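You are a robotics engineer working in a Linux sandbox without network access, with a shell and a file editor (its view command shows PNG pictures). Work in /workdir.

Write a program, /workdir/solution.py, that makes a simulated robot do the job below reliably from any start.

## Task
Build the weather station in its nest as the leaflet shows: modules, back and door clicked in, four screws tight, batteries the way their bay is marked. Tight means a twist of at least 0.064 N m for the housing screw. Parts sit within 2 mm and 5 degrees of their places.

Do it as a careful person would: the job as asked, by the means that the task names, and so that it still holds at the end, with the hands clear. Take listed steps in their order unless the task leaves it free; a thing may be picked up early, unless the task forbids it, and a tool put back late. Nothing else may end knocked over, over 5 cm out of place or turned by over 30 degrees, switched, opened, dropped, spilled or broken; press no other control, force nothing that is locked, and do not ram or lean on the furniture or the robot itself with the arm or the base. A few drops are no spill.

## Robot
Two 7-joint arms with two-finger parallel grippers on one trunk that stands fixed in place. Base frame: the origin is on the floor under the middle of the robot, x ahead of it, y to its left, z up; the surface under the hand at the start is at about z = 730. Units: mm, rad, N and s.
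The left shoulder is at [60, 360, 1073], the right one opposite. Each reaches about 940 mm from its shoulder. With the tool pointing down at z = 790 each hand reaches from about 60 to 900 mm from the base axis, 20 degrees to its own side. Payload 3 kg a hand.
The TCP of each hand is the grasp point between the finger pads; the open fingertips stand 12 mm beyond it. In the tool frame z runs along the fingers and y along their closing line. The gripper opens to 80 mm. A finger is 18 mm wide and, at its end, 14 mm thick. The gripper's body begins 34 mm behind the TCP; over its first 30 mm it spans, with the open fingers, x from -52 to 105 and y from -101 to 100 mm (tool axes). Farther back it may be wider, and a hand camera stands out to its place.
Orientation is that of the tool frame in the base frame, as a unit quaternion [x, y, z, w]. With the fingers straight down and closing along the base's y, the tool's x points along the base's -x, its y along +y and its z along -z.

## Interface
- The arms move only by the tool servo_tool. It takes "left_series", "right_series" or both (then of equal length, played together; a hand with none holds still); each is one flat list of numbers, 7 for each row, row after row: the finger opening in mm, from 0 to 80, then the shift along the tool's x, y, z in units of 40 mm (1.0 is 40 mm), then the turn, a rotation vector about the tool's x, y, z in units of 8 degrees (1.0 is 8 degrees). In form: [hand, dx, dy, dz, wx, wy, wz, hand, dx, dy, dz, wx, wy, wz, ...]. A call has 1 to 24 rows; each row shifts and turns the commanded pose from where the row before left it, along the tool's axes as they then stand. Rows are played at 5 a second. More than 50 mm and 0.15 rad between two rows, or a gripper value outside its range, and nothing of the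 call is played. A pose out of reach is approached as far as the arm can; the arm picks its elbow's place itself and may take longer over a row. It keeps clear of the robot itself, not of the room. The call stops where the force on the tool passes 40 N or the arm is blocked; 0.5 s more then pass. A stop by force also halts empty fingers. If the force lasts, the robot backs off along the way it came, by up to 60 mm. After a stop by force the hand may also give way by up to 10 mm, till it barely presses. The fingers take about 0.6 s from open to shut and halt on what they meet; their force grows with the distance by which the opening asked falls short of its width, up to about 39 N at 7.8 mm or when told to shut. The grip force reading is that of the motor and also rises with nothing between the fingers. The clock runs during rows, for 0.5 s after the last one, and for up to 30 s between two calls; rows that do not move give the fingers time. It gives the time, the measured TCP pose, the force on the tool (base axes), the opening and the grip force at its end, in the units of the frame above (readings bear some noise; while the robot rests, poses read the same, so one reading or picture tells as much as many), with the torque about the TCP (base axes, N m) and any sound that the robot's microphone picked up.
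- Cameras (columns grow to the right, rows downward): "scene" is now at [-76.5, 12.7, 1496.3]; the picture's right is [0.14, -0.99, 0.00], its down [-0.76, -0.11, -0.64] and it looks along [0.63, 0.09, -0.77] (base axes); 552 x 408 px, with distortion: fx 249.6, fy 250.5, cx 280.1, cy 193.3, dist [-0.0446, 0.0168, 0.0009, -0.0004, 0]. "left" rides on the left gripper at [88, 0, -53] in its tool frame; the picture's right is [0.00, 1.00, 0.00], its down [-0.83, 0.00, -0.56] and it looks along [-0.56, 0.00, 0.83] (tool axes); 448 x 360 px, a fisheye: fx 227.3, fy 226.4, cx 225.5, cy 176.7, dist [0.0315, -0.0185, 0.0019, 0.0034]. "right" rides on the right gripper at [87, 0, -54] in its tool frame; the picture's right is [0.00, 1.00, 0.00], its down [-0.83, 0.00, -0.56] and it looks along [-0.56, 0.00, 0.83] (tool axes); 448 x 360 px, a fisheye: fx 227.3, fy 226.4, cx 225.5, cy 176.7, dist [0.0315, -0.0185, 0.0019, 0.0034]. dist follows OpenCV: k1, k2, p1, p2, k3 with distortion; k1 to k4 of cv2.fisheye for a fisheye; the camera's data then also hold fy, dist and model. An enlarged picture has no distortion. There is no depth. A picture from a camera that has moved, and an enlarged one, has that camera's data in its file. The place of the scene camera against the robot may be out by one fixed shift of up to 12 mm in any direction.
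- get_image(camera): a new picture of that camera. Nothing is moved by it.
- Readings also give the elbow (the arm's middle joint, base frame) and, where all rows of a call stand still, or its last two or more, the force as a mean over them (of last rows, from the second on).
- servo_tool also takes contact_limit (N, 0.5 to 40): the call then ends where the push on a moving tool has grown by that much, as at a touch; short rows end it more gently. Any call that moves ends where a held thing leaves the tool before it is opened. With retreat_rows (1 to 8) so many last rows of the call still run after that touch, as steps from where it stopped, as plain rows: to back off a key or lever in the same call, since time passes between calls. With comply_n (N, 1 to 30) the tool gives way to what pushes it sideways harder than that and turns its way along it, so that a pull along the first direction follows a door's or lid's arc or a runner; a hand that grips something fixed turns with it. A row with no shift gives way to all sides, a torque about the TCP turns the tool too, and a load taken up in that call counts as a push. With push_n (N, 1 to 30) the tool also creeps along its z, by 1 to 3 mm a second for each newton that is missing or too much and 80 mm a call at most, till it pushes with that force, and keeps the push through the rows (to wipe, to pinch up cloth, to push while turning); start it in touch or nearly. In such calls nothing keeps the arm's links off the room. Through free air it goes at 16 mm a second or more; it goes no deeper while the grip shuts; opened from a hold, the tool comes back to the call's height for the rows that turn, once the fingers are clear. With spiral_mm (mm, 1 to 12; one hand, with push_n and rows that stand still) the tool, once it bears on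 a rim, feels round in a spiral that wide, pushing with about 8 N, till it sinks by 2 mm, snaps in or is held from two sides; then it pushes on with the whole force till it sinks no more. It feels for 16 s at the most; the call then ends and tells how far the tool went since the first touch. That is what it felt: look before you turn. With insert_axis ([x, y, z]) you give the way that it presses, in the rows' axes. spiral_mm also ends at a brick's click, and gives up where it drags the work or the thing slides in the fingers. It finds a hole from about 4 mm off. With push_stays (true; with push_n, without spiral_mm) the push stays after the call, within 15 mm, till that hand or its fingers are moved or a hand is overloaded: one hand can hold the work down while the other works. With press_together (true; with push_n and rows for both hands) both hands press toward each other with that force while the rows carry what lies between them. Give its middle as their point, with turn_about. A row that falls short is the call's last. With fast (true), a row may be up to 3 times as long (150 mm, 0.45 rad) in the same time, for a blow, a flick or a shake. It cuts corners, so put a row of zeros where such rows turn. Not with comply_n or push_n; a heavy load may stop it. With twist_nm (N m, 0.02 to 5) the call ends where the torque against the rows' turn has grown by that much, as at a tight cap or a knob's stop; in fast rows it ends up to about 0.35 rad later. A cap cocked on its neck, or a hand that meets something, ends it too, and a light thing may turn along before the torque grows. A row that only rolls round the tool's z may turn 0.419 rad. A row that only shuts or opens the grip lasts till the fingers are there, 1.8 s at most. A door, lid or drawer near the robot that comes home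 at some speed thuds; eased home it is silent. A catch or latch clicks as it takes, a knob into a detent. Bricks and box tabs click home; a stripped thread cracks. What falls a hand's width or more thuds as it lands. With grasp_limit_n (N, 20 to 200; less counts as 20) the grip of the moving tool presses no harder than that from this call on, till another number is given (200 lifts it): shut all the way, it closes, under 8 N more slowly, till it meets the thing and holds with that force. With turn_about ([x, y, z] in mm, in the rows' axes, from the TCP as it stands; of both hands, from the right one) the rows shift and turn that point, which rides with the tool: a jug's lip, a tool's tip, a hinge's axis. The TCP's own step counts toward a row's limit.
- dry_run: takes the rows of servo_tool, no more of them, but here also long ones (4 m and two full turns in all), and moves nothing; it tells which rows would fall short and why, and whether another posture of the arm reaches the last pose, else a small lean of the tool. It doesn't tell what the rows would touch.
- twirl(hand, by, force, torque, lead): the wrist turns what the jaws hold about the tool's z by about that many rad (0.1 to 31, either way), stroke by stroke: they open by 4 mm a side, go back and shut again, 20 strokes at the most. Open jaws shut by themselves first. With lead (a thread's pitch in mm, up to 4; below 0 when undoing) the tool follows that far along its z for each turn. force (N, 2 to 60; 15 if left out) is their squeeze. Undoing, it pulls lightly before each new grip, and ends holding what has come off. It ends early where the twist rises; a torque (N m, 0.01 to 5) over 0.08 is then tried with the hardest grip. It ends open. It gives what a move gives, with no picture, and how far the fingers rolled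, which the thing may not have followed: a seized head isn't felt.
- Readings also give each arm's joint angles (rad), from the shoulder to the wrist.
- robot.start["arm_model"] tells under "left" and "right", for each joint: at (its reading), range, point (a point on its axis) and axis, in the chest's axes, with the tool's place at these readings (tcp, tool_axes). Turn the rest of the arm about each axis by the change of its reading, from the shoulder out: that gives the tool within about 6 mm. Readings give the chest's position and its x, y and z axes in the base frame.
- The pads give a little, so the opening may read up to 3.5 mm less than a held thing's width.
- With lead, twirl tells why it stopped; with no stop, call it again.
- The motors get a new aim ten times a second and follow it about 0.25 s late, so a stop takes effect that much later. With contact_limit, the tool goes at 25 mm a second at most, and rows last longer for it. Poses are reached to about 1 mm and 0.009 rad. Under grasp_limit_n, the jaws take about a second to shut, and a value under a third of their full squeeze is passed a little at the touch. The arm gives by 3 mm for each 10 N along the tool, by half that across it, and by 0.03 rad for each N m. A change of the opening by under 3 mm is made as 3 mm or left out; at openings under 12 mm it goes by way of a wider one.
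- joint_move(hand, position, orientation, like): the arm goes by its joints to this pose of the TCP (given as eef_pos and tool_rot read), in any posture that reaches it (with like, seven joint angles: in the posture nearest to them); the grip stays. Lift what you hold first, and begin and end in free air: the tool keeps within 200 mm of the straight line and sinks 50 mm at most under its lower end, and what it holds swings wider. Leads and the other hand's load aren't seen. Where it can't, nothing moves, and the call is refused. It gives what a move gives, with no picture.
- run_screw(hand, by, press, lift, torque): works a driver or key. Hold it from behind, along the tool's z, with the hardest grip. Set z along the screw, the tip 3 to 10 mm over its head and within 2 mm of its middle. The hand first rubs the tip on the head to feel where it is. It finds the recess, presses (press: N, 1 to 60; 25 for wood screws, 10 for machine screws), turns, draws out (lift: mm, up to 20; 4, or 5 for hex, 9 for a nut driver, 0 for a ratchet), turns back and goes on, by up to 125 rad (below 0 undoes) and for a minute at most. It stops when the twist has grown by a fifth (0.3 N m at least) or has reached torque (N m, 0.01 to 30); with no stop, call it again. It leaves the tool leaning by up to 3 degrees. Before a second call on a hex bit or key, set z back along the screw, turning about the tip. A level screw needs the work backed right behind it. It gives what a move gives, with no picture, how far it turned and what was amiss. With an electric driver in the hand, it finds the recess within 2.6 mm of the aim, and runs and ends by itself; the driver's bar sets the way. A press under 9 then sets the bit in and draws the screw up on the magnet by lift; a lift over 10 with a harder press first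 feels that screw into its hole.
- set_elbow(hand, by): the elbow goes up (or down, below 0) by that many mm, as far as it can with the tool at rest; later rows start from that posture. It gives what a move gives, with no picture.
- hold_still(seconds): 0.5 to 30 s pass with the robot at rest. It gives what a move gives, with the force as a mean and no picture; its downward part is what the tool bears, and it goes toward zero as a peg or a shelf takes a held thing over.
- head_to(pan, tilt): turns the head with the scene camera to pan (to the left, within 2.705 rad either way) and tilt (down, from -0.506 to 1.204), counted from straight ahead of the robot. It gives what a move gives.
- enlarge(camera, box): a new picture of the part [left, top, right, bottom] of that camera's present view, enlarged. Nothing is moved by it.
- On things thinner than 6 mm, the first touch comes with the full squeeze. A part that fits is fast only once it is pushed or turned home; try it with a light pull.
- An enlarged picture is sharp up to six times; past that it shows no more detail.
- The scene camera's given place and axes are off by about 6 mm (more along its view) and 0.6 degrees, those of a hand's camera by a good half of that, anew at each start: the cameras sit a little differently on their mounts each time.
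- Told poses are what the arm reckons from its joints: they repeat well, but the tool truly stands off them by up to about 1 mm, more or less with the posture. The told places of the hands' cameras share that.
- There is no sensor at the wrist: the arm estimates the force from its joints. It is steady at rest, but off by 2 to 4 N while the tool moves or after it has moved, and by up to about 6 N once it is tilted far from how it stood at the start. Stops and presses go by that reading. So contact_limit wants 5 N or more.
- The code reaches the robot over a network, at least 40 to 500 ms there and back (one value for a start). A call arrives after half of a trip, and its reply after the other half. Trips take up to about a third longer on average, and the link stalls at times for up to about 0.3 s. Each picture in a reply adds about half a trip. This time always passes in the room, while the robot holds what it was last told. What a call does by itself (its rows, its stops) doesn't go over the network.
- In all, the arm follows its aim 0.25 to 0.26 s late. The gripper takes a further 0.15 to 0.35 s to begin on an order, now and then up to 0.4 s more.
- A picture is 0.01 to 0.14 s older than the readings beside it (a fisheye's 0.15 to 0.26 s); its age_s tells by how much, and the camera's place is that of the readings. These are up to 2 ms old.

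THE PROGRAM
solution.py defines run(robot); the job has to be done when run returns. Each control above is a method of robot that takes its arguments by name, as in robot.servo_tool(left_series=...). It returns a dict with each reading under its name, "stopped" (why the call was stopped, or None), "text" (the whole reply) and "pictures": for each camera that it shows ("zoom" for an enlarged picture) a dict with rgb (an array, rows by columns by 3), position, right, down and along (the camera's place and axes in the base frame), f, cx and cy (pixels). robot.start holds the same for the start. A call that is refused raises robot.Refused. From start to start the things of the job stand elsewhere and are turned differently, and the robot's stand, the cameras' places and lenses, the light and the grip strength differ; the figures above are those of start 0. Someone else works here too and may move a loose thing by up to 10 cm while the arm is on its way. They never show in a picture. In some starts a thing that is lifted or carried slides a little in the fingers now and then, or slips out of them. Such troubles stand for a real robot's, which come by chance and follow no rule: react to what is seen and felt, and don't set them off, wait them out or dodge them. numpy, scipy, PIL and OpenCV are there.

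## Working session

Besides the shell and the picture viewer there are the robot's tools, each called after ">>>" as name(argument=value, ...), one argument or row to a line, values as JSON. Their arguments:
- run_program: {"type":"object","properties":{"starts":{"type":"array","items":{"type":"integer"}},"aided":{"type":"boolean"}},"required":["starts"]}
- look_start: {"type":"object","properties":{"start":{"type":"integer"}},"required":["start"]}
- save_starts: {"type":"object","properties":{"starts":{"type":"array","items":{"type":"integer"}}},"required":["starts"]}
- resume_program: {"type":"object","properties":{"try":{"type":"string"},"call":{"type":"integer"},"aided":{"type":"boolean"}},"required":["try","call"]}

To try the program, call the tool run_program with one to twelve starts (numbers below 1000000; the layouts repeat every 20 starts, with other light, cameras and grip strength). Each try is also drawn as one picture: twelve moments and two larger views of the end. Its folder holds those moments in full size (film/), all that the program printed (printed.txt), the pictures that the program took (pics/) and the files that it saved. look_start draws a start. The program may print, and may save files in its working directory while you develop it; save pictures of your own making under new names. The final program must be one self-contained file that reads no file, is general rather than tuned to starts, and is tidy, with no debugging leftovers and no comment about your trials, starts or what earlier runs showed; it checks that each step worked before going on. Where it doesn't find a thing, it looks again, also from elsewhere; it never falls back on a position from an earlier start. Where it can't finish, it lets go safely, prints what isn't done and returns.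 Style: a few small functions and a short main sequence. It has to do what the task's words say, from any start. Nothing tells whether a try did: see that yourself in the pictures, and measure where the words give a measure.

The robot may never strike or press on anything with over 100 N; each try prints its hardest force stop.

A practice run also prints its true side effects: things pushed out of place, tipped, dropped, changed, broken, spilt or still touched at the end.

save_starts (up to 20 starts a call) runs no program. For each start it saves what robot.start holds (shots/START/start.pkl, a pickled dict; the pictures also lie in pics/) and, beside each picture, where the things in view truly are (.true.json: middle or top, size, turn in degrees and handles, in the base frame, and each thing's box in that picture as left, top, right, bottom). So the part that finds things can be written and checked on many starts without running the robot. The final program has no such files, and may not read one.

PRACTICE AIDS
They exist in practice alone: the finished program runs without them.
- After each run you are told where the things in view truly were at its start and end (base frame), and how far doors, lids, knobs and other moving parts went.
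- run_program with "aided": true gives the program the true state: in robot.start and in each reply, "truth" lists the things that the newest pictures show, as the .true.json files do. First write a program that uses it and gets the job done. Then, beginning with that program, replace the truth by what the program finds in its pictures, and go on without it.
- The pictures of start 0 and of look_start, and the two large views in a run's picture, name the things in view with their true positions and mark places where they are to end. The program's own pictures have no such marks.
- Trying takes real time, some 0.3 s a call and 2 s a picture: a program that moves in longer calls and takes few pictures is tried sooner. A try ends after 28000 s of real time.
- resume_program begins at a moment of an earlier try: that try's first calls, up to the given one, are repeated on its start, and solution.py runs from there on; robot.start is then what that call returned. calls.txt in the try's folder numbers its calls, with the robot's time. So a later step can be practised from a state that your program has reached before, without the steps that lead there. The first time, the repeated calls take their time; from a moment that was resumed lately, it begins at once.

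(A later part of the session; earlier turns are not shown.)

```bash
cd /workdir && wc -l src/*.py && cat src/a_*.py src/b_*.py src/c_*.py
```

```text
   71 src/a_poses.py
   97 src/b_shapes.py
  249 src/c_vision.py
   99 src/d_parts.py
  264 src/e_robot.py
  159 src/f_find.py
  238 src/g_handle.py
  122 src/h_job.py
 1299 total
import itertools
from dataclasses import dataclass

import cv2
import numpy as np
from scipy.ndimage import gaussian_filter1d
from scipy.spatial.transform import Rotation

inv, norm = np.linalg.inv, np.linalg.norm


class Trouble(Exception):
    """A step did not work out, and may be tried again."""


class Lost(Exception):
    """The job can't go on."""


# ------------------------------------------------- poses: 4x4, in mm and degrees

def at(x=0.0, y=0.0, z=0.0):
    T = np.eye(4)
    T[:3, 3] = x, y, z
    return T


def turn(x=0.0, y=0.0, z=0.0):
    """A rotation, given by its rotation vector."""
    T = np.eye(4)
    T[:3, :3] = Rotation.from_rotvec([x, y, z], degrees=True).as_matrix()
    return T


def nudge(six):
    return at(*six[:3]) @ turn(*six[3:])


def rotvec(T):
    return Rotation.from_matrix(T[:3, :3]).as_rotvec(degrees=True)


def apply(T, points):
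    return np.asarray(points, float) @ T[:3, :3].T + T[:3, 3]


def wrap(angle, middle=0.0):
    return (angle - middle + 180) % 360 - 180 + middle


def lean_and_yaw(T):
    """Splits a rotation into a yaw and a following lean about a level axis."""
    axis = np.cross([0, 0, 1], T[:3, 2])
    lean = axis / (norm(axis) + 1e-9) * np.degrees(np.arctan2(norm(axis), T[2, 2]))
    rest = turn(*-lean) @ T
    return lean, np.degrees(np.arctan2(rest[1, 0], rest[0, 0]))


def yaw_of(tool):
    return lean_and_yaw(tool @ DOWN)[1]


def hand_at(point, yaw):
    """The tool pointing down; at yaw 0 it closes along y, its camera toward the robot."""
    return at(*point) @ turn(z=yaw) @ DOWN


DOWN = turn(y=180)
UP = np.array([0.0, 0.0, 1.0])


# ------------------------------------------------- what things look like
# A shape is a list of convex solids of one colour each. Its frame is the station's (y along
# it toward the battery bay, z up), with the origin in the middle of its underside.

COLOURS = dict(black=(44, 44, 46), grey=(90, 88, 89), white=(213, 215, 216), steel=(144, 146, 147),
               brass=(172, 170, 149), copper=(184, 134, 85), orange=(137, 79, 46), red=(166, 80, 79),
               pink=(230, 173, 189), yellow=(230, 186, 92), green=(48, 100, 63), blue=(54, 77, 144),
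               zinc=(112, 118, 130), nickel=(125, 123, 120), cream=(216, 212, 200), mat=(125, 162, 195),
               wood=(218, 190, 152), mirror=(np.nan,) * 3)
SPREADS = dict(black=(0.3, 0.25), white=(0.2, 0.08), nickel=(0.22, 0.1), cream=(0.16, 0.08), mat=(0.4, 0.065),
               wood=(0.4, 0.065))
BENCH = "mat", "wood", "cream"


@dataclass
class Solid:
    colour: str
    corners: np.ndarray


def prism(colour, outline, *levels):
    return Solid(colour, np.array([(x, y, z) for z in levels for x, y in outline], float))


def lathe(colour, *rings):
    """A round solid through rings of (radius, z)."""
    return Solid(colour, np.array([(x, y, z) for radius, z in rings for x, y in disc(radius)]))


def tin(outline, bottom, top):
    """A metal body: its sides mirror what is near, so only its top has a known look."""
    return [prism("mirror", outline, bottom, top), prism("steel", outline, top)]


def rect(width, length, x=0.0, y=0.0):
    return [(x + i * width / 2, y + j * length / 2) for i in (-1, 1) for j in (-1, 1)]


def disc(radius, x=0.0, y=0.0):
    return [(x + radius * np.cos(a), y + radius * np.sin(a)) for a in np.arange(24) * np.pi / 12]


def mirrored(half):
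    return [(side * x, y) for x, y in half for side in (-1, 1)]


def socket(colour, width, length, y):
    """The four walls on the board round a module of this size."""
    walls = [rect(width + 4, 1.5, 0, y + side * (length / 2 + 1.25)) for side in (-1, 1)]
    walls += [rect(1.5, length + 4, side * (width / 2 + 1.25), y) for side in (-1, 1)]
    return [prism(colour, wall, 1.6, 5.3) for wall in walls]


def corners_of(shape):
    return np.vstack([solid.corners for solid in shape])


HOLES = [(-28, -96), (28, -96), (-18, 106), (18, 106)]
CASE = mirrored([(6, -117.4), (17, -116.1), (29, -113.4), (40.5, -109.3), (42.3, -106.3), (29.3, 112.2),
                 (28.2, 116.2), (23, 117.5)])
PANEL = mirrored([(24.9, -76.8), (17.4, 76.8)])

FRONT = ([prism("grey", CASE, 3, 13.7)] + [prism("grey", disc(3.8, *hole), 14, 31.9) for hole in HOLES]
         + [prism("yellow", disc(2.85, *hole), 31.9) for hole in HOLES])
NEST = [prism("white", rect(111, 259), -2.6, 0)] + FRONT
GLASS = [prism("mirror", PANEL, 0, 3), prism("black", PANEL, 3), prism("pink", rect(42.2, 5.2, 0, -71.6), 3),
         prism("white", rect(14.1, 30.1, 0, -35), 3)]
BACKLIGHT = [prism("white", PANEL, 0, 3), prism("yellow", rect(43.8, 6.1, 0, -74.2), 3)]
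SPEAKER = [prism("brass", disc(13), 0, 2.8), *tin(disc(7.4), 2.8, 13), prism("black", disc(4.9), 13)]
BOARD = [prism("green", rect(55, 146), 0, 1.6), prism("black", rect(12, 12, 0, 55), 1.6, 2.4),
         *socket("white", 14, 14, -56), *socket("white", 30, 18, -28.1), *socket("black", 40, 12, 1),
         *tin(rect(18, 18, 0, 26), 1.6, 11.5)]
PRESSURE = [prism("black", rect(13.8, 13.8), 0, 7.8), prism("red", rect(13.8, 13.8), 7.8, 9.3),
            *tin(disc(3), 9.3, 11.5)]
RADIO = [prism("black", rect(29.8, 17.8), 0, 6.2), prism("blue", rect(29.8, 17.8), 6.2, 7.7),
         *tin(rect(11, 10, -6.5), 7.7, 10.8), prism("mirror", rect(6, 17, 9), 7.7, 14)]
KEYS = [prism("orange", rect(39.4, 11.8), 0, 12.6)] + [prism("orange", rect(6, 6, 9.75 * k - 14.6), 12.6, 20.5)
                                                       for k in range(4)]
BACK = [prism("grey", CASE, 0, 22.2), prism("white", rect(34.1, 50.2, 0, -51.9), 24),
        prism("black", rect(39, 59.8, 0, 67), 24)] + [prism("black", disc(2.3, *hole), 24) for hole in HOLES]
SCREW = [lathe("zinc", (1.15, 0), (1.9, 0.9), (1.9, 11.8)), lathe("zinc", (3.5, 11.8), (3.5, 15), (2.8, 16))]
SCREW_HEAD = [Solid("nickel", SCREW[1].corners)]
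RACKED = [prism("nickel", disc(1.9), 7, 11.8)] + SCREW_HEAD
BATTERY = [prism("black", disc(6.85), -24.8, 7.7), prism("copper", disc(6.85), 7.7, 23.3),
           prism("mirror", disc(2.7), 23.3, 25.3)]
DOOR = [prism("grey", rect(37.8, 58.9), 0, 2), prism("grey", rect(2.5, 24), 2, 6)]
DRIVER = [lathe("black", (0.6, 0), (2.5, 4), (2.5, 14)), prism("steel", disc(2.6), 14, 100),
          lathe("yellow", (9, 100), (13, 105), (12.5, 125)), lathe("grey", (12.5, 125), (16, 150), (16.4, 188)),
          lathe("yellow", (16.4, 188), (15, 198), (7, 204))]


def fingers(opening):
    """What the hand itself hides from its camera, in the tool frame."""
    pads = [rect(19, 16, 0, side * (opening / 2 + 7.5)) for side in (-1, 1)]
    arms = [rect(24, 36, 0, side * (opening / 2 + 23)) for side in (-1, 1)]
    return ([prism("black", pad, -8, 12.5) for pad in pads] + [prism("steel", arm, -34, -6) for arm in arms]
            + [prism("steel", rect(40, 200), -40, -33)])
# ------------------------------------------------- seeing

def tones(rgb):
    """Log brightness and two colour contrasts, which a change of light alters little."""
    r, g, b = np.moveaxis(np.log(np.asarray(rgb, np.float32) / 255 + 0.1), -1, 0)
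    return np.stack([(r + g + b) / 3, r - g, (r + g) / 2 - b], -1)


def likeness(image, colour):
    """From 0 to 1. A colour spreads in brightness and in tint; nothing is darker than black or brighter than white."""
    tone = tones(COLOURS[colour])
    light, tint = SPREADS.get(colour, (0.35, 0.08 + 0.2 * norm(tone[1:])))
    off = (np.clip(image, np.float32([-1.3, -9, -9]), np.float32([-0.06, 9, 9])) - tone) / np.float32([light, tint, tint])
    return np.exp(-0.5 * (off ** 2).sum(-1))


def bareness(image, *colours):
    return np.max([likeness(image, colour) for colour in colours], axis=0)


def patch(middle, half, grain):
    """A level, square grid of points."""
    offsets = np.arange(-int(half / grain), int(half / grain) + 1) * grain
    return np.dstack(np.broadcast_arrays(offsets, -offsets[:, None], 0)) + middle


class View:
    """A pinhole picture with the pose of its camera; what can't be seen in it is NaN."""

    def __init__(self, image, camera, f, centre):
        self.image, self.camera, self.f, self.centre = image, camera, f, np.array(centre)

    def project(self, points, camera=None):
        seen = apply(inv(self.camera if camera is None else camera), points)
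        return seen[..., :2] / np.maximum(seen[..., 2:], 5) * self.f + self.centre

    def grain_at(self, points):
        """Millimetres a pixel at that one of the points which is most in view."""
        middlemost = norm(self.project(points) - np.array(self.image.shape[1::-1]) / 2, axis=1).argmin()
        return max(apply(inv(self.camera), points[middlemost])[2], 50) / self.f

    def sample(self, pixels):
        return cv2.remap(self.image, pixels.astype(np.float32), None, cv2.INTER_LINEAR, borderValue=(np.nan,) * 3)

    def draw(self, shape, pose):
        """Gives for each pixel the index of the solid in it (or -1), and the solids' outlines from far to near."""
        level = apply(inv(pose), self.camera[:3, 3])[2]
        away = [max(solid.corners[:, 2].min() - level, level - solid.corners[:, 2].max()) for solid in shape]
        index, outlines = np.full(self.image.shape[:2], -1, np.int16), {}
        for k in np.argsort(np.negative(away), kind="stable"):
            pixels = self.project(apply(pose, shape[k].corners)).astype(np.float32)
            hull = cv2.convexHull(pixels, returnPoints=False)[:, 0]
            cv2.fillConvexPoly(index, np.rint(pixels[hull] * 16).astype(np.int32), int(k), shift=4)
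            outlines[k] = shape[k].corners[hull]
        return index, outlines

    def hide(self, shape, pose):
        hidden = (self.draw(shape, pose)[0] >= 0).astype(np.uint8)
        self.image[cv2.dilate(hidden, np.ones((5, 5))) > 0] = np.nan

    def from_above(self, middle, half, grain):
        """The view redrawn true to scale (grain in mm a pixel) for the level square round middle."""
        grid, n = patch(middle, half, grain), int(half / grain)
        dx, dy, height = self.camera[:3, 3] - middle
        camera = at(*self.camera[:3, 3]) @ turn(x=180)
        return View(self.sample(self.project(grid)), camera, height / grain, (n + dx / grain, n - dy / grain))


def extent(shape):
    """The middle of a shape and its radius about it."""
    corners = corners_of(shape)
    middle = (corners.min(0) + corners.max(0)) / 2
    return middle, norm(corners - middle, axis=1).max()


def is_long(shape):
    return extent(shape)[1] > 45


def resemblance(like, index, shape):
    """For each place in the likeness maps: how well all colours of the drawn shape stand out there, and
    its silhouette from the bare bench."""
    around = cv2.dilate((index >= 0).astype(np.uint8), np.ones((7, 7))) > 0

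    def contrast(image, mask):
        stencil = mask / mask.sum() - (around & ~mask) / (around & ~mask).sum()
        return np.maximum(cv2.matchTemplate(image, np.float32(stencil), cv2.TM_CCORR), 0)

    colours = np.array([solid.colour for solid in shape] + [""])[index]
    masks = {colour: colours == colour for colour in set(like) - {"mirror"} if (colours == colour).sum() > 24}
    weights = {colour: mask.sum() ** 0.3 for colour, mask in masks.items()}
    mean = sum(weights[c] * np.log(contrast(like[c], masks[c]) + 0.04) for c in masks) / sum(weights.values())
    return np.cbrt(np.exp(2 * mean) * (contrast(like["thing"], index >= 0) + 0.15))


def search(view, shape, poses, reach):
    """Slides the shape level by up to reach from each of the poses; gives (score, pose) of the best places."""
    middle, radius = extent(shape)
    spot, grain = apply(poses[0], middle), max(radius / 22, 0.55)
    small, large = view.from_above(spot, 26 * grain, grain), view.from_above(spot, reach + 26 * grain, grain)
    like = {solid.colour: np.nan_to_num(likeness(large.image, solid.colour)) for solid in shape}
    like["thing"] = np.nan_to_num(1 - bareness(large.image, *BENCH[:2 if "white" in like else 3]))
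    scores = np.array([resemblance(like, small.draw(shape, pose)[0], shape) for pose in poses])
    best, half = scores.max(0), len(scores[0]) // 2
    rows, columns = np.nonzero((best == cv2.dilate(best, np.ones((31, 31)))) & (best > 0.17))
    return [(best[r, c], at((c - half) * grain, (half - r) * grain) @ poses[scores[:, r, c].argmax()])
            for r, c in zip(rows, columns)]


def aloneness(view, shape, pose):
    """The share of bare bench in a band 2 to 4 mm outside the shape."""
    outside = (view.draw(shape, pose)[0] < 0).astype(np.uint8)
    gap = cv2.distanceTransform(outside, cv2.DIST_L2, 3) * view.grain_at(apply(pose, corners_of(shape)))
    band = view.image[abs(gap - 3) < 1]
    return 1 - (bareness(band, *BENCH) < 0.3).sum() / max(len(band), 1)


def outline_points(view, shape, pose, spacing):
    """Points on the visible outlines, with their outward normals and the tones expected on either side."""
    index, outlines = view.draw(shape, pose)
    points, tangents, owners = [], [], []
    for k, corners in outlines.items():
        if shape[k].colour != "mirror":
            loop = np.vstack([corners, corners[:1]])
            steps = np.diff(loop, axis=0)
            way = np.r_[0, np.cumsum(norm(steps, axis=1))]
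            marks = np.arange(spacing / 2, way[-1], spacing)
            points.append(np.stack([np.interp(marks, way, axis) for axis in loop.T], 1))
            tangents.append(steps[np.searchsorted(way, marks) - 1])
            owners += [k] * len(marks)
    points, owners = np.vstack(points), np.array(owners, int)
    pixels = view.project(apply(pose, points))
    along = view.project(apply(pose, points + np.vstack(tangents) / 1000)) - pixels
    normals = along[:, ::-1] * [1, -1] / (norm(along, axis=1, keepdims=True) + 1e-9)
    inside, outside = (index[tuple(np.clip(np.rint(pixels + s * normals), 0, np.array(index.shape[::-1]) - 1)
                                   .astype(int).T[::-1])] for s in (-1.5, 2))
    order = np.r_[np.argsort(list(outlines)), -1]
    tone = np.vstack([tones([COLOURS[solid.colour] for solid in shape]), [np.nan] * 3])
    keep = (inside == owners) & (order[outside] < order[owners]) & (tone[outside] != tone[owners]).any(1)
    return points[keep], normals[keep], tone[owners][keep], tone[outside][keep]


@dataclass
class Edges:
    """Points of a shape, and the lines in a picture on which they were found."""
    view: View
    points: np.ndarray
    normals: np.ndarray
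    found: np.ndarray
    grain: float
    sought: int

    def misfit(self, pose, camera=None):
        return ((self.view.project(apply(pose, self.points), camera) - self.found) * self.normals).sum(1) * self.grain


def find_edges(view, shape, pose, reach):
    """Looks up to reach mm to either side of the shape's outlines for the step in tone that belongs there."""
    grain = view.grain_at(apply(pose, corners_of(shape)))
    points, normals, inside, outside = outline_points(view, shape, pose, 4 * grain)
    if not len(points):
        return Edges(view, points, normals, normals, grain, 0)
    span = int(reach / grain) + 4
    across, pixels = np.arange(-span, span + 1), view.project(apply(pose, points))
    lines = pixels[:, None] + across[:, None] * normals[:, None]
    profiles = sum(view.sample(lines + s * normals[:, None, ::-1] * [1, -1]) for s in (-1.3, 0, 1.3)) / 3
    seen = np.isfinite(profiles[:, span - 3:span + 4]).all((1, 2))
    contrast = np.where(np.isnan(outside), profiles[:, -3:].mean(1), outside) - inside
    contrast /= norm(contrast, axis=1, keepdims=True) + 1e-6
    slope = np.nan_to_num((gaussian_filter1d(profiles, 1, axis=1, order=1, truncate=2.5) * contrast[:, None]).sum(2))
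    left, mid, right = slope[:, :-2], slope[:, 1:-1], slope[:, 2:]
    foreign = np.nan_to_num(norm(np.roll(profiles, 3, axis=1) - inside[:, None], axis=2), nan=1)
    trust = np.exp(-(across / span) ** 2) / (1 + (2 * foreign) ** 2)
    merit = (mid > left) * (mid >= right) * (mid > 0.02) * np.sqrt(abs(mid)) * trust[:, 1:-1]
    rows = np.nonzero(seen & (merit.max(1) > 0))[0]
    peak = rows, merit[rows].argmax(1)
    offset = across[1:-1][peak[1]] + (right - left)[peak] / (4 * mid - 2 * left - 2 * right)[peak]
    return Edges(view, points[rows], normals[rows], pixels[rows] + offset[:, None] * normals[rows], grain, seen.sum())


def solve(misfits, start, freedom, reach):
    """Least squares in which stray misfits count little, and each picture as much as twelve good to 0.15 mm."""
    for _ in range(4):
        now = misfits(start)
        weights = np.hstack([np.sqrt(12 / max(len(m), 50) / (1 + (4 * m / reach) ** 2)) / 0.15 for m in now])
        slopes = [(np.hstack(misfits(start + step)) - np.hstack(now)) / 0.001 for step in np.eye(len(start)) * 0.001]
        start = start - np.linalg.lstsq(np.vstack([(slopes * weights).T, np.diag(1 / freedom)]),
                                        np.r_[np.hstack(now) * weights, start / freedom], rcond=None)[0]
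    return start


def fit(views, shape, guess, freedom, reaches=(4, 3, 2, 1.2, 0.8, 0.8)):
    """The pose whose outlines suit the views best, and the share of them that is really seen there.

    freedom tells how far the guess may be out in base x, y, z and about them."""
    pivot = at(*apply(guess, extent(shape)[0]))
    six = np.zeros(6)

    def posed(six):
        return pivot @ nudge(six) @ inv(pivot) @ guess

    for reach in reaches:
        edges = [find_edges(view, shape, posed(six), reach) for view in views]
        six = solve(lambda six: [e.misfit(posed(six)) for e in edges], six, freedom, reach)
    hits = sum((abs(e.misfit(posed(six))) < 0.25 + e.grain / 2).sum() for e in edges)
    return posed(six), hits / max(sum(e.sought for e in edges), 20)


def best_match(view, shape, poses, reach):
    if not (matches := search(view, shape, poses, reach)):
        raise Trouble("it is not to be seen")
    return max(matches, key=lambda match: match[0])[1]


def share_of(view, points, *colours):
    """The share of these points that show one of the colours, or are hidden."""
    return 1 - np.mean(bareness(view.sample(view.project(points)[None]), *colours) < 0.3)


def find_inserts(view, station):
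    """The station's brass inserts, each taken to be the middle of the yellow within 17 mm of where it should be."""
    points, found = [], []
    for hole in HOLES:
        pixels = view.project(apply(station, patch((*hole, 32), 17, 0.5)))
        yellow = view.sample(pixels)[..., 2] > 0.4
        if yellow.sum() > 15:
            points += [(*hole, 32)] * 2
            found += [np.median(pixels[yellow], axis=0)] * 2
    normals = np.tile(np.eye(2), (len(points) // 2, 1))
    return Edges(view, np.reshape(points, (-1, 3)), normals, np.reshape(found, (-1, 2)), 150 / view.f, 0)


def calibrate(views, station):
    """The correction to a hand camera's told pose, and the station's pose, from views all round the station."""
    told = [view.camera for view in views]
    freedom = np.array([5, 5, 5, 0.4, 0.4, 0.4, 20, 20, 0.01, 0.1, 0.1, 5])
    twelve = np.zeros(12)

    def misfits(twelve):
        return [e.misfit(station @ nudge(twelve[6:]), camera @ nudge(twelve[:6])) for e, camera in zip(edges, told)]

    for count, reach in [(4, 40), (8, 20), (12, 10), (12, 5), (12, 1.5), (12, 1.2), (12, 0.8)]:
        pose = station @ nudge(twelve[6:])
        for view, camera in zip(views, told):
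            view.camera = camera @ nudge(twelve[:6])
        edges = [find_inserts(view, pose) if reach > 2 else find_edges(view, FRONT, pose, reach)
                 for view in views[:count]]
        twelve = solve(misfits, twelve, freedom, reach)
    return nudge(twelve[:6]), station @ nudge(twelve[6:])
```

```bash
cd /workdir && cat src/d_*.py src/e_*.py
```

```text
# ------------------------------------------------- how each part is handled

@dataclass
class Grip:
    """Where the fingertips go on a part. It serves to "fit" it, to "pass" it on, or only to "shift" it."""
    role: str
    tips: np.ndarray
    width: float
    slack: float = 2.0

    @property
    def opening(self):
        return min(self.width + 14, 80)


def across(role, point, yaw, width, slack=2.0, frame=np.eye(4)):
    """A grip from above, with the hand either way round."""
    return [Grip(role, frame @ hand_at(point, yaw + flip), width, slack) for flip in (0, 180)]


def lying(along, tilt=90):
    """The level frame at this point of the axis of a part that lies with its top toward -y."""
    return at(z=along) @ turn(x=-tilt)


@dataclass
class Part:
    """stop: how far over its seat the part is let go; slack: how much higher it may be held up and yet be in.

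    spin: the smallest turn about its z that leaves it the same.
    rests: the ways it may lie on a level top, each with what is then seen."""
    name: str
    shape: list
    grips: list
    stop: float
    slack: float
    spin: int = 360
    rests: list = None


glass = Part("display glass", GLASS, across("fit", (0, -4.7, 0.5), 90, 42.2), 10, 1.7)
backlight = Part("backlight", BACKLIGHT, across("fit", (0, -4.7, 0.5), 90, 42.2), 7, 1.7)
speaker = Part("speaker", SPEAKER, across("fit", (0, 0, 9.2), 0, 12.5), 0, 2.1, spin=30)
board = Part("main board", BOARD, across("fit", (0, 26, 3), 90, 17.2), 0, 2)
keys = Part("key block", KEYS, across("fit", (0, 0, 6), 90, 38.7) + across("shift", (0, 0, 2), 0, 11, 7),
            0, 1.7, spin=180)
radio = Part("radio module", RADIO, across("fit", (0, 0, 5), 90, 29) + across("shift", (0, 0, 2), 0, 17, 4), 1, 1.4)
pressure = Part("pressure module", PRESSURE,
                across("fit", (0, 0, 5.4), 90, 13.2)
                + across("pass", (0, 0, -5), -90, 13.2, frame=lying(-5.5))[:1]
                + across("shift", (0, 0, -5), 90, 13.2, 8, lying(4.6))
                + across("shift", (0, 0, -5), 0, 10, 8, lying(5.8)),
                1, 1.4, spin=90, rests=[(PRESSURE, at()), (PRESSURE, at(y=5, z=7) @ turn(x=90))])
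back = Part("back", BACK, across("fit", (0, 10, 10), 90, 71), 1.5, 0.9)
screw = Part("screw", SCREW,
             across("fit", (0, 0, 11.8), 90, 6)
             + across("pass", (0, 0, -1.2), -90, 2, frame=lying(-2, 80))[:1]
             + across("shift", (0, 0, -3), 90, 6, frame=lying(18, 80))
             + across("shift", (0, 0, -3), 0, 15, frame=lying(8, 80)),
             4, 3.5, spin=30, rests=[(RACKED, at(z=4)), (SCREW, at(y=8, z=1.6) @ turn(x=80))])
battery = Part("battery", BATTERY,
               across("fit", (0, 0, -1.8), 90, 12.8, frame=lying(0))
               + across("shift", (0, 0, -3), 0, 49, 4, lying(0)),
               11, 2.5, rests=[(BATTERY, at(z=7) @ turn(x=90))])
door = Part("battery door", DOOR, across("fit", (0, 0, 2.6), 90, 2), 1.3, 1.5, spin=180)
driver = Part("screwdriver", DRIVER,
              across("fit", (0, 0, 162.5), 90, 33.2) + across("pass", (0, 0, -12), -90, 28, frame=lying(126, 86.6))[:1],
              0, 0, spin=30, rests=[(DRIVER, at(y=102, z=5) @ turn(x=86.6))])


@dataclass
class Base:
    """What a part is fitted to, and its pose in the station."""
    shape: list
    pose: np.ndarray


@dataclass
class Seat:
    """A part's pose on its base, and where the fingertips are when they have clicked it home."""
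    part: Part
    base: Base
    pose: np.ndarray
    press: np.ndarray = None


IN_FRONT, ON_BOARD, IN_BACK = Base(FRONT, at()), Base(BOARD, at(0, -3.15, 12.2)), Base(BACK, at(z=11))
HOUSING_SEATS = [
    Seat(glass, IN_FRONT, at(0, 15, 3.5)),
    Seat(backlight, IN_FRONT, at(0, 15, 6.5)),
    Seat(speaker, IN_FRONT, at(0, -96, 4)),
    Seat(board, IN_FRONT, ON_BOARD.pose),
    Seat(keys, ON_BOARD, at(0, 1, 1.6)),
    Seat(radio, ON_BOARD, at(0, -28, 1.6), hand_at((0, -28, 13.6), 90)),
    Seat(pressure, ON_BOARD, at(0, -55.9, 1.6), hand_at((0, -55.9, 13.6), 90)),
    Seat(back, IN_FRONT, IN_BACK.pose, hand_at((0, 20, 35), 90))]
SCREW_SEATS = [Seat(screw, IN_BACK, at(*hole, 12)) for hole in HOLES]
DOOR_SEAT = Seat(door, IN_BACK, at(0, 66.6, 21.7), hand_at((0, 66.6, 27.7), 0))
BAY_X, BAY_Y = (-9.1, 9.1), 66.5
# ------------------------------------------------- the robot

TIP = 12.0
TABLE = 730.0
MAT = TABLE + 8
CLEAR = TABLE + 63


def camera_of(picture):
    camera = at(*picture["position"])
    camera[:3, :3] = Rotation.from_matrix(np.c_[picture["right"], picture["down"], picture["along"]]).as_matrix()
    return camera


class Camera:
    """carrier gives the told pose of what the camera rides on.

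    Told poses are put right by a correction in the camera's frame, and a shift that the carrier shares.
    Colours are balanced on the blue of the mat."""

    def __init__(self, robot, name, carrier):
        self.robot, self.name, self.carrier = robot, name, carrier
        self.lens = robot.get_image(camera=name)["pictures"][name]
        self.mount = inv(carrier()) @ camera_of(self.lens)
        self.shift, self.correction = np.eye(4), np.eye(4)
        mat = self.lens["rgb"][likeness(tones(self.lens["rgb"]), "mat") > 0.5]
        self.gain = COLOURS["mat"] / np.median(np.vstack([mat, COLOURS["mat"]]), axis=0)

    def look(self, points, margin):
        """An enlarged view of these points, and of margin mm round them."""
        seen = apply(inv(self.shift @ self.carrier() @ self.mount @ self.correction), np.atleast_2d(points))
        distance = norm(seen, axis=1, keepdims=True)
        if self.lens.get("model") == "fisheye":
            rays = seen[:, :2] / norm(seen[:, :2], axis=1, keepdims=True) * np.arccos(seen[:, 2:] / distance)
        else:
            rays = seen[:, :2] / seen[:, 2:]
        centre, size = np.array([self.lens["cx"], self.lens["cy"]]), np.array(self.lens["rgb"].shape[1::-1])
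        low = np.clip(centre + self.lens["f"] * (rays - margin / distance).min(0), 0, size - 40)
        high = np.clip(centre + self.lens["f"] * (rays + margin / distance).max(0), low + 40, size)
        picture = self.robot.enlarge(camera=self.name, box=[int(v) for v in (*low, *high)])["pictures"]["zoom"]
        return View(tones(picture["rgb"] * self.gain), self.shift @ camera_of(picture) @ self.correction,
                    picture["f"], (picture["cx"], picture["cy"]))


@dataclass
class Load:
    """A held part, and its pose in the tool frame."""
    part: Part
    grip: Grip
    pose: np.ndarray

    @property
    def slip(self):
        """Where the fingertips ought to be on the part, seen from where they are."""
        return at(z=-TIP) @ self.pose @ self.grip.tips

    def corners(self):
        return apply(self.pose, corners_of(self.part.shape))


class Arm:
    def __init__(self, cell, name, side):
        self.cell, self.name, self.side = cell, name, side
        self.shoulder = np.array([60, 360 * side, 1073])
        self.home = hand_at((380, 520 * side, 950), -30 * side)
        self.camera = Camera(cell.robot, name, self.told_pose)
        self.jaws, self.load = min(self.width, 80), None

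    def told_pose(self):
        pose = at(*self.cell.reply[self.name + "_eef_pos"])
        pose[:3, :3] = Rotation.from_quat(self.cell.reply[self.name + "_tool_rot"]).as_matrix()
        return pose

    @property
    def pose(self):
        return self.camera.shift @ self.told_pose()

    @property
    def width(self):
        return self.cell.reply[self.name + "_opening"]

    @property
    def other(self):
        return self.cell.arms[self.side > 0]

    def bearing(self, tool):
        dx, dy, _ = tool[:3, 3] - self.shoulder
        return np.degrees(np.arctan2(dy, dx))

    def easy_yaw(self, tool):
        """The yaw in the middle of the wrist's range, with the tool at this place."""
        return self.bearing(tool) - 45 * self.side

    def twist(self, tool):
        return abs(wrap(yaw_of(tool) - self.easy_yaw(tool)))

    def stretch(self, tool):
        """How far the arm's wrist is from its shoulder."""
        wrist = apply(tool, [0, 0, -207]) - self.shoulder
        along = wrist @ tool[:3, 2]
        return np.hypot(along, norm(wrist - along * tool[:3, 2]) - 88)

    def outline(self):
        """Corners of the fingertips, then points round the gripper's body."""
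        body = rect(104, 202) + rect(104, 70) + rect(50, 60, 80)
        return np.vstack([prism("", rect(18, self.jaws + 28), TIP).corners, prism("", body, -34).corners])

    def reaches(self, tool):
        """Whether the tool gets there, clear of the mat, the walls, and the leaflet and tall boxes behind the mat."""
        x, y, z = (apply(tool, self.outline()) - (*self.cell.station[:2, 3], TABLE)).T
        room = np.minimum(195 + 0.78 * z, 212 + np.maximum(y + 405, 0))
        return self.stretch(tool) < 712 and (x < room).all() and abs(y + 40).max() < 650 and z[4:].min() > 16

    def within_reach(self, tool):
        inward = (self.shoulder - tool[:3, 3]) * [1, 1, 0]
        return next(near for near in (at(*inward * share) @ tool for share in np.arange(0, 1, 0.01))
                    if self.reaches(near))

    def overhang(self, tool):
        """How far the hand, turned like this, and its load hang below the TCP."""
        corners = np.vstack([self.outline(), self.load.corners()]) if self.load else self.outline()
        return -(corners @ tool[2, :3]).min()

    def clear_height(self, tool):
        return CLEAR + self.overhang(tool)

    def over(self, tool):
        """That pose, raised to the height at which hand and load clear the work."""
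        return at(z=self.clear_height(tool) - tool[2, 3]) @ tool

    def play(self, rows, **options):
        series = [float(value) for row in rows for value in (self.jaws, *row)]
        return self.cell.call("servo_tool", **{self.name + "_series": series}, **options)

    def move(self, *goals, unwind=False):
        """Goes through these poses in straight lines; with unwind, to the last one the wrist's easy way round."""
        def station(pose, yaw_near):
            lean, yaw = lean_and_yaw(pose @ DOWN)
            return np.r_[pose[:3, 3], lean[:2], wrap(yaw, yaw_near)]

        roll = np.degrees(self.cell.reply[self.name + "_joint angles"][6])
        path = [station(self.pose, self.bearing(self.pose) + self.side * roll)]
        for goal in goals:
            end = station(goal, path[-1][5])
            if unwind and abs(end[5] - self.easy_yaw(goal)) > 186:
                end = station(goal, self.easy_yaw(goal))
            way = end - path[-1]
            rows = int(max(norm(way[:3]) / 45, (norm(way[3:5]) + abs(way[5])) / 8.3)) + 1
            path += list(np.linspace(path[-1], end, rows + 1)[1:])
        poses = [at(*p[:3]) @ turn(*p[3:5]) @ turn(z=p[5]) @ DOWN for p in path]
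        steps = [inv(a) @ b for a, b in zip(poses, poses[1:])]
        rows = [np.r_[step[:3, 3] / 40, rotvec(step) / 8] for step in steps] + [np.zeros(6)] * min(len(steps), 3)
        for k in range(0, len(rows), 24):
            if stopped := self.play(rows[k:k + 24])["stopped"]:
                raise Trouble(f"the {self.name} hand was stopped: {stopped}")

    def is_at(self, goal):
        error = inv(goal) @ self.pose
        return norm(error[:3, 3]) < 4 and norm(rotvec(error)) < 2

    def go(self, *goals, unwind=False):
        """Moves, and makes sure that the hand arrives."""
        self.move(*goals, unwind=unwind)
        for _ in range(2):
            if not self.is_at(goals[-1]):
                self.move(goals[-1])
        if not self.is_at(goals[-1]):
            raise Trouble(f"the {self.name} hand fell short of its aim")

    def rise(self):
        if (missing := self.clear_height(self.pose) - self.pose[2, 3]) > 5:
            self.go(at(z=missing) @ self.pose)

    def travel(self, goal):
        """Goes to a pose over the top of the work; far moves and turns are made away from what stands behind it."""
        if goal is not self.home and not self.other.load:
            self.other.park()
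        self.rise()
        start, level = self.pose, max(self.clear_height(self.pose), self.clear_height(goal), goal[2, 3])
        path = [at(z=max(level - start[2, 3], 0)) @ start, at(z=level - goal[2, 3]) @ goal]
        if norm(rotvec(inv(start) @ goal)) > 10 or norm((goal - start)[:2, 3]) > 80 or self.twist(goal) > 150:
            path[1:1] = [at(x=min(self.cell.station[0, 3] + 95 - pose[0, 3], 0)) @ pose for pose in path]
        path.append(goal)
        self.go(*[b for a, b in zip([start] + path, path[:-1]) if not np.allclose(a, b)], goal, unwind=True)

    def park(self):
        if not self.is_at(self.home):
            self.travel(self.home)

    def lower(self, goal, start, up=UP):
        """Goes in short steps from start mm before the goal to it; gives how far before it the hand was held up."""
        self.go(at(*up * start) @ goal)
        for height in np.linspace(start, 0, int(start / 3.5) + 2)[1:]:
            self.move(at(*up * height) @ goal)
            left = (self.pose - goal)[:3, 3] @ up
            if left > height + 2:
                break
        if left > height + 1:
            self.move(at(*up * (left - height)) @ self.pose)
        return left

    def press(self):
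        """Pushes harder by steps till a catch clicks, easing off whatever would drag the work sideways."""
        start, clicks = self.pose, self.cell.clicks
        for options in [dict(push_n=force) for force in (8, 14, 20, 25, 30, 30)] + [{}, {}]:
            if self.cell.clicks == clicks:
                force = np.array(self.cell.reply[self.name + "_contact_force"])
                dx, dy, _ = ((start - self.pose)[:3, 3] + 0.15 * force) @ start[:3, :3]
                self.play([np.array([dx, dy, 0 if options else 1.2, 0, 0, 0]) / 40] + [np.zeros(6)] * 5, **options)

    def grip(self, jaws):
        self.jaws = jaws
        self.play([np.zeros(6)])

    def holds(self):
        return bool(self.load) and self.width > max(self.load.grip.width - 4, 0.6)

    def close_on(self, part, grip, pose):
        """Shuts the fingers, which centre the part and square it up, and notes how it then lies in them."""
        self.grip(0)
        slip = Load(part, grip, inv(self.pose) @ pose).slip
        self.load = Load(part, grip, at(slip[0, 3], 0, slip[2, 3] + TIP) @ turn(y=rotvec(slip)[1]) @ inv(grip.tips))
        if not self.holds() or self.width > grip.width + 4:
            self.release()
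            raise Trouble(f"the {part.name} was not gripped")

    def release(self):
        self.load = None
        self.grip(min(self.width + 10, 80))

    def look(self, points, margin):
        view = self.camera.look(points, margin)
        view.hide(fingers(self.width), self.pose)
        return view

    def check_load(self):
        """Looks at how the part really lies in the fingers."""
        part = self.load.part
        if not self.holds():
            raise Trouble(f"the {part.name} has slipped out")
        view = self.look(apply(self.pose, self.load.corners()), 10)
        view.camera = self.camera.mount @ self.camera.correction
        self.load.pose = fit([view], part.shape, self.load.pose, np.array([0.4, 0.2, 1.2, 0.4, 2, 0.6]))[0]


class Cell:
    """The robot, and what it knows of the workplace."""

    def __init__(self, robot):
        self.robot, self.clicks = robot, 0
        self.station = at(570, 0, TABLE + 15)
        self.seated, self.blocked, self.last_seen, self.first_taken = [], [], {}, {}
        self.call("head_to", pan=0, tilt=0.8)
        self.head = Camera(robot, "scene", at)
        self.arms = [Arm(self, "left", 1), Arm(self, "right", -1)]

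    def call(self, tool, **arguments):
        self.reply = getattr(self.robot, tool)(**arguments)
        self.clicks += "snap" in self.reply["text"]
        return self.reply

    def park(self):
        for arm in sorted(self.arms, key=lambda arm: -arm.pose[2, 3]):
            arm.park()
```

```bash
cd /workdir && cat src/f_*.py
```

```text
# ------------------------------------------------- finding things

def square(middle, half):
    return np.array([(*corner, 0) for corner in rect(2 * half, 2 * half)]) + middle


def middle_of(shape, pose):
    return apply(pose, extent(shape)[0])


def in_nest(cell, point):
    return (abs(apply(inv(cell.station), point)[:2]) < (50, 125)).all()


def hover(arm, point, yaw, extra=0.0, aside=np.eye(4)):
    """Brings the hand over a point, or as near to that as it gets."""
    tool = hand_at((*point[:2], 0), yaw) @ aside
    arm.travel(arm.within_reach(at(z=arm.clear_height(tool) + extra) @ tool))


def feel_level(arm, station):
    """How much higher than expected the shut fingers meet the nest's plate."""
    tool = hand_at(apply(station, (-48, 40, TIP + 1.3)), 0)
    arm.grip(0)
    arm.travel(at(z=50) @ tool)
    excess = arm.lower(at(z=-6) @ tool, 15) - 6
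    arm.rise()
    return excess


def spot_station(cell):
    cell.park()
    view = cell.head.look(square(cell.station[:3, 3], 330), 0)
    return best_match(view, NEST, [cell.station @ turn(z=yaw) for yaw in range(-40, 41, 4)], 220)


def get_bearings(cell):
    """Finds the station, and corrects each camera and hand so that all of them have it at the same place."""
    seen = cell.station = spot_station(cell)
    for arm in cell.arms:
        arm.grip(60)
        hover(arm, cell.station[:3, 3], 0, 130)
        view = arm.look(apply(cell.station, corners_of(NEST)), 50)
        rough = best_match(view, NEST, [cell.station @ turn(z=yaw) for yaw in range(-6, 7, 2)], 60)
        views = [view for yaw in (0, -90, -180) for view in close_views(arm, FRONT, rough, yaw * arm.side)]
        correction, station = calibrate(views, rough)
        if fit(views, FRONT, station, np.ones(6))[1] < 0.5:
            raise Trouble("the station is not seen clearly")
        if arm is cell.arms[0]:
            cell.station = station
        excess = feel_level(arm, station) * UP
        arm.camera.correction = arm.camera.correction @ at(*excess @ views[0].camera[:3, :3]) @ correction
        arm.camera.shift = at(*(cell.station - station)[:3, 3] - excess) @ arm.camera.shift
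    cell.head.shift = at(*(cell.station - seen)[:3, 3]) @ cell.head.shift


@dataclass
class Sighting:
    """What is seen of a part, where, and how sure that is."""
    shape: list
    pose: np.ndarray
    score: float = 0.0

    @property
    def middle(self):
        return middle_of(self.shape, self.pose)


def likeliest(sightings, count):
    """The best of these that lie apart."""
    best = []
    for new in sorted(sightings, key=lambda sighting: -sighting.score):
        if len(best) < count and all(norm((new.pose - old.pose)[:2, 3]) > 8 or new.shape is not old.shape for old in best):
            best.append(new)
    return best


def sightings(cell, view, part, spots, reach):
    """Where round the spots the view seems to show a loose part of this kind."""
    view.image[view.draw(NEST, cell.station)[0] == 0] = np.nan
    for other, pose in cell.seated:
        if other is part:
            view.hide(part.shape, cell.station @ pose)
    yaws = range(0, 360, 4 if is_long(part.shape) else 10)
    found = likeliest([Sighting(shape, pose, score) for shape, rest in part.rests or [(part.shape, at())]
                       for spot in spots for score, pose in
                       search(view, shape, [at(*spot[:2], MAT) @ turn(z=yaw) @ rest for yaw in yaws], reach)], 12)
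    for seen in found:
        quality = fit([view], seen.shape, seen.pose, np.array([3, 3, 3, 4, 4, 6]), (3, 2, 1.2, 0.8))[1]
        seen.score *= np.sqrt(quality) * aloneness(view, seen.shape, seen.pose)
    return found


def likely_spots(cell, part):
    """Where the part was last, then where the head's camera seems to show it, then all over the bench."""
    if part.name in cell.last_seen:
        yield cell.last_seen[part.name].middle
        del cell.last_seen[part.name]
    cell.park()
    tiles = [apply(cell.station, (x, y, -7)) for y in (0, -220, 220, -440, 440) for x in (-110, 110)]
    half = 115 + extent(part.shape)[1]
    found = [seen for tile in tiles for seen in sightings(cell, cell.head.look(square(tile, half), 0), part, [tile], 115)]
    yield from [seen.middle for seen in likeliest(found, 3)] + tiles


def close_views(arm, shape, pose, yaw):
    """Two views of a thing, or of each end of a long one, with the hand turned as it will work there."""
    corners, middle = corners_of(shape), extent(shape)[0]
    length = np.eye(3)[np.ptp(corners, axis=0).argmax()] * (np.ptp(corners, axis=0).max() / 2 - 25)
    views = []
    for spot in apply(pose, [middle - length, middle + length] if is_long(shape) else [middle]):
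        for extra, aside in ((20, at(-55, 25)), (0, at())):
            hover(arm, spot, yaw, extra, aside)
            views.append(arm.look(spot, 48))
    return views


def identify(arm, guess, eye):
    """Looks closely at what was seen from the eye; it may lie higher, lower or aslant."""
    views = close_views(arm, guess.shape, guess.pose, arm.bearing(at(*guess.middle)))
    sight = (guess.middle - eye) / (guess.middle - eye)[2]
    best = Sighting(guess.shape, guess.pose)
    for tilt, dz in itertools.product(((0, 0), (14, 0), (-14, 0), (0, 14), (0, -14)), (0, -8, 8, -4, 4)):
        trial = at(*guess.middle + dz * sight) @ turn(*tilt) @ at(*-guess.middle) @ guess.pose
        pose, quality = fit(views, guess.shape, trial, np.array([5, 5, 3, 3, 3, 8]))
        if quality > best.score + 0.08:
            best = Sighting(guess.shape, pose, quality)
        if best.score > 0.65:
            break
    return best


def find(cell, part):
    """A loose part, and a view of what lies round it."""
    for spot in likely_spots(cell, part):
        arm = min(cell.arms, key=lambda arm: norm(spot - arm.shoulder))
        hover(arm, spot, arm.bearing(at(*spot)), 90)
        view = arm.look(square(spot, 115 + extent(part.shape)[1]), 0)
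        known = [cell.last_seen[part.name]] if part.name in cell.last_seen else []
        for guess in likeliest(known + sightings(cell, view, part, patch(spot, 80, 80).reshape(-1, 3), 42), 3):
            if guess.score > 0.11 and (seen := identify(arm, guess, view.camera[:3, 3])).score > 0.42:
                cell.last_seen[part.name] = Sighting(seen.shape, seen.pose)
                view.hide(seen.shape, seen.pose)
                return seen, view
    raise Lost(f"no {part.name} is to be found")


def locate(arm, seat, yaw):
    """Measures the seat's base from where the hand will work; gives the seat's pose."""
    cell, base = arm.cell, seat.base
    guess = cell.station @ base.pose
    shape, pose = (base.shape, guess) if is_long(seat.part.shape) else (seat.part.shape, guess @ seat.pose)
    views = close_views(arm, shape, pose, yaw)
    pose, quality = fit(views, base.shape, guess, np.array([3, 3, 1.5, 0.2, 0.2, 1]))
    if quality < 0.3:
        cell.station = spot_station(cell)
        raise Trouble("the station is not where it was")
    cell.station = pose @ inv(base.pose)
    return pose @ seat.pose
```

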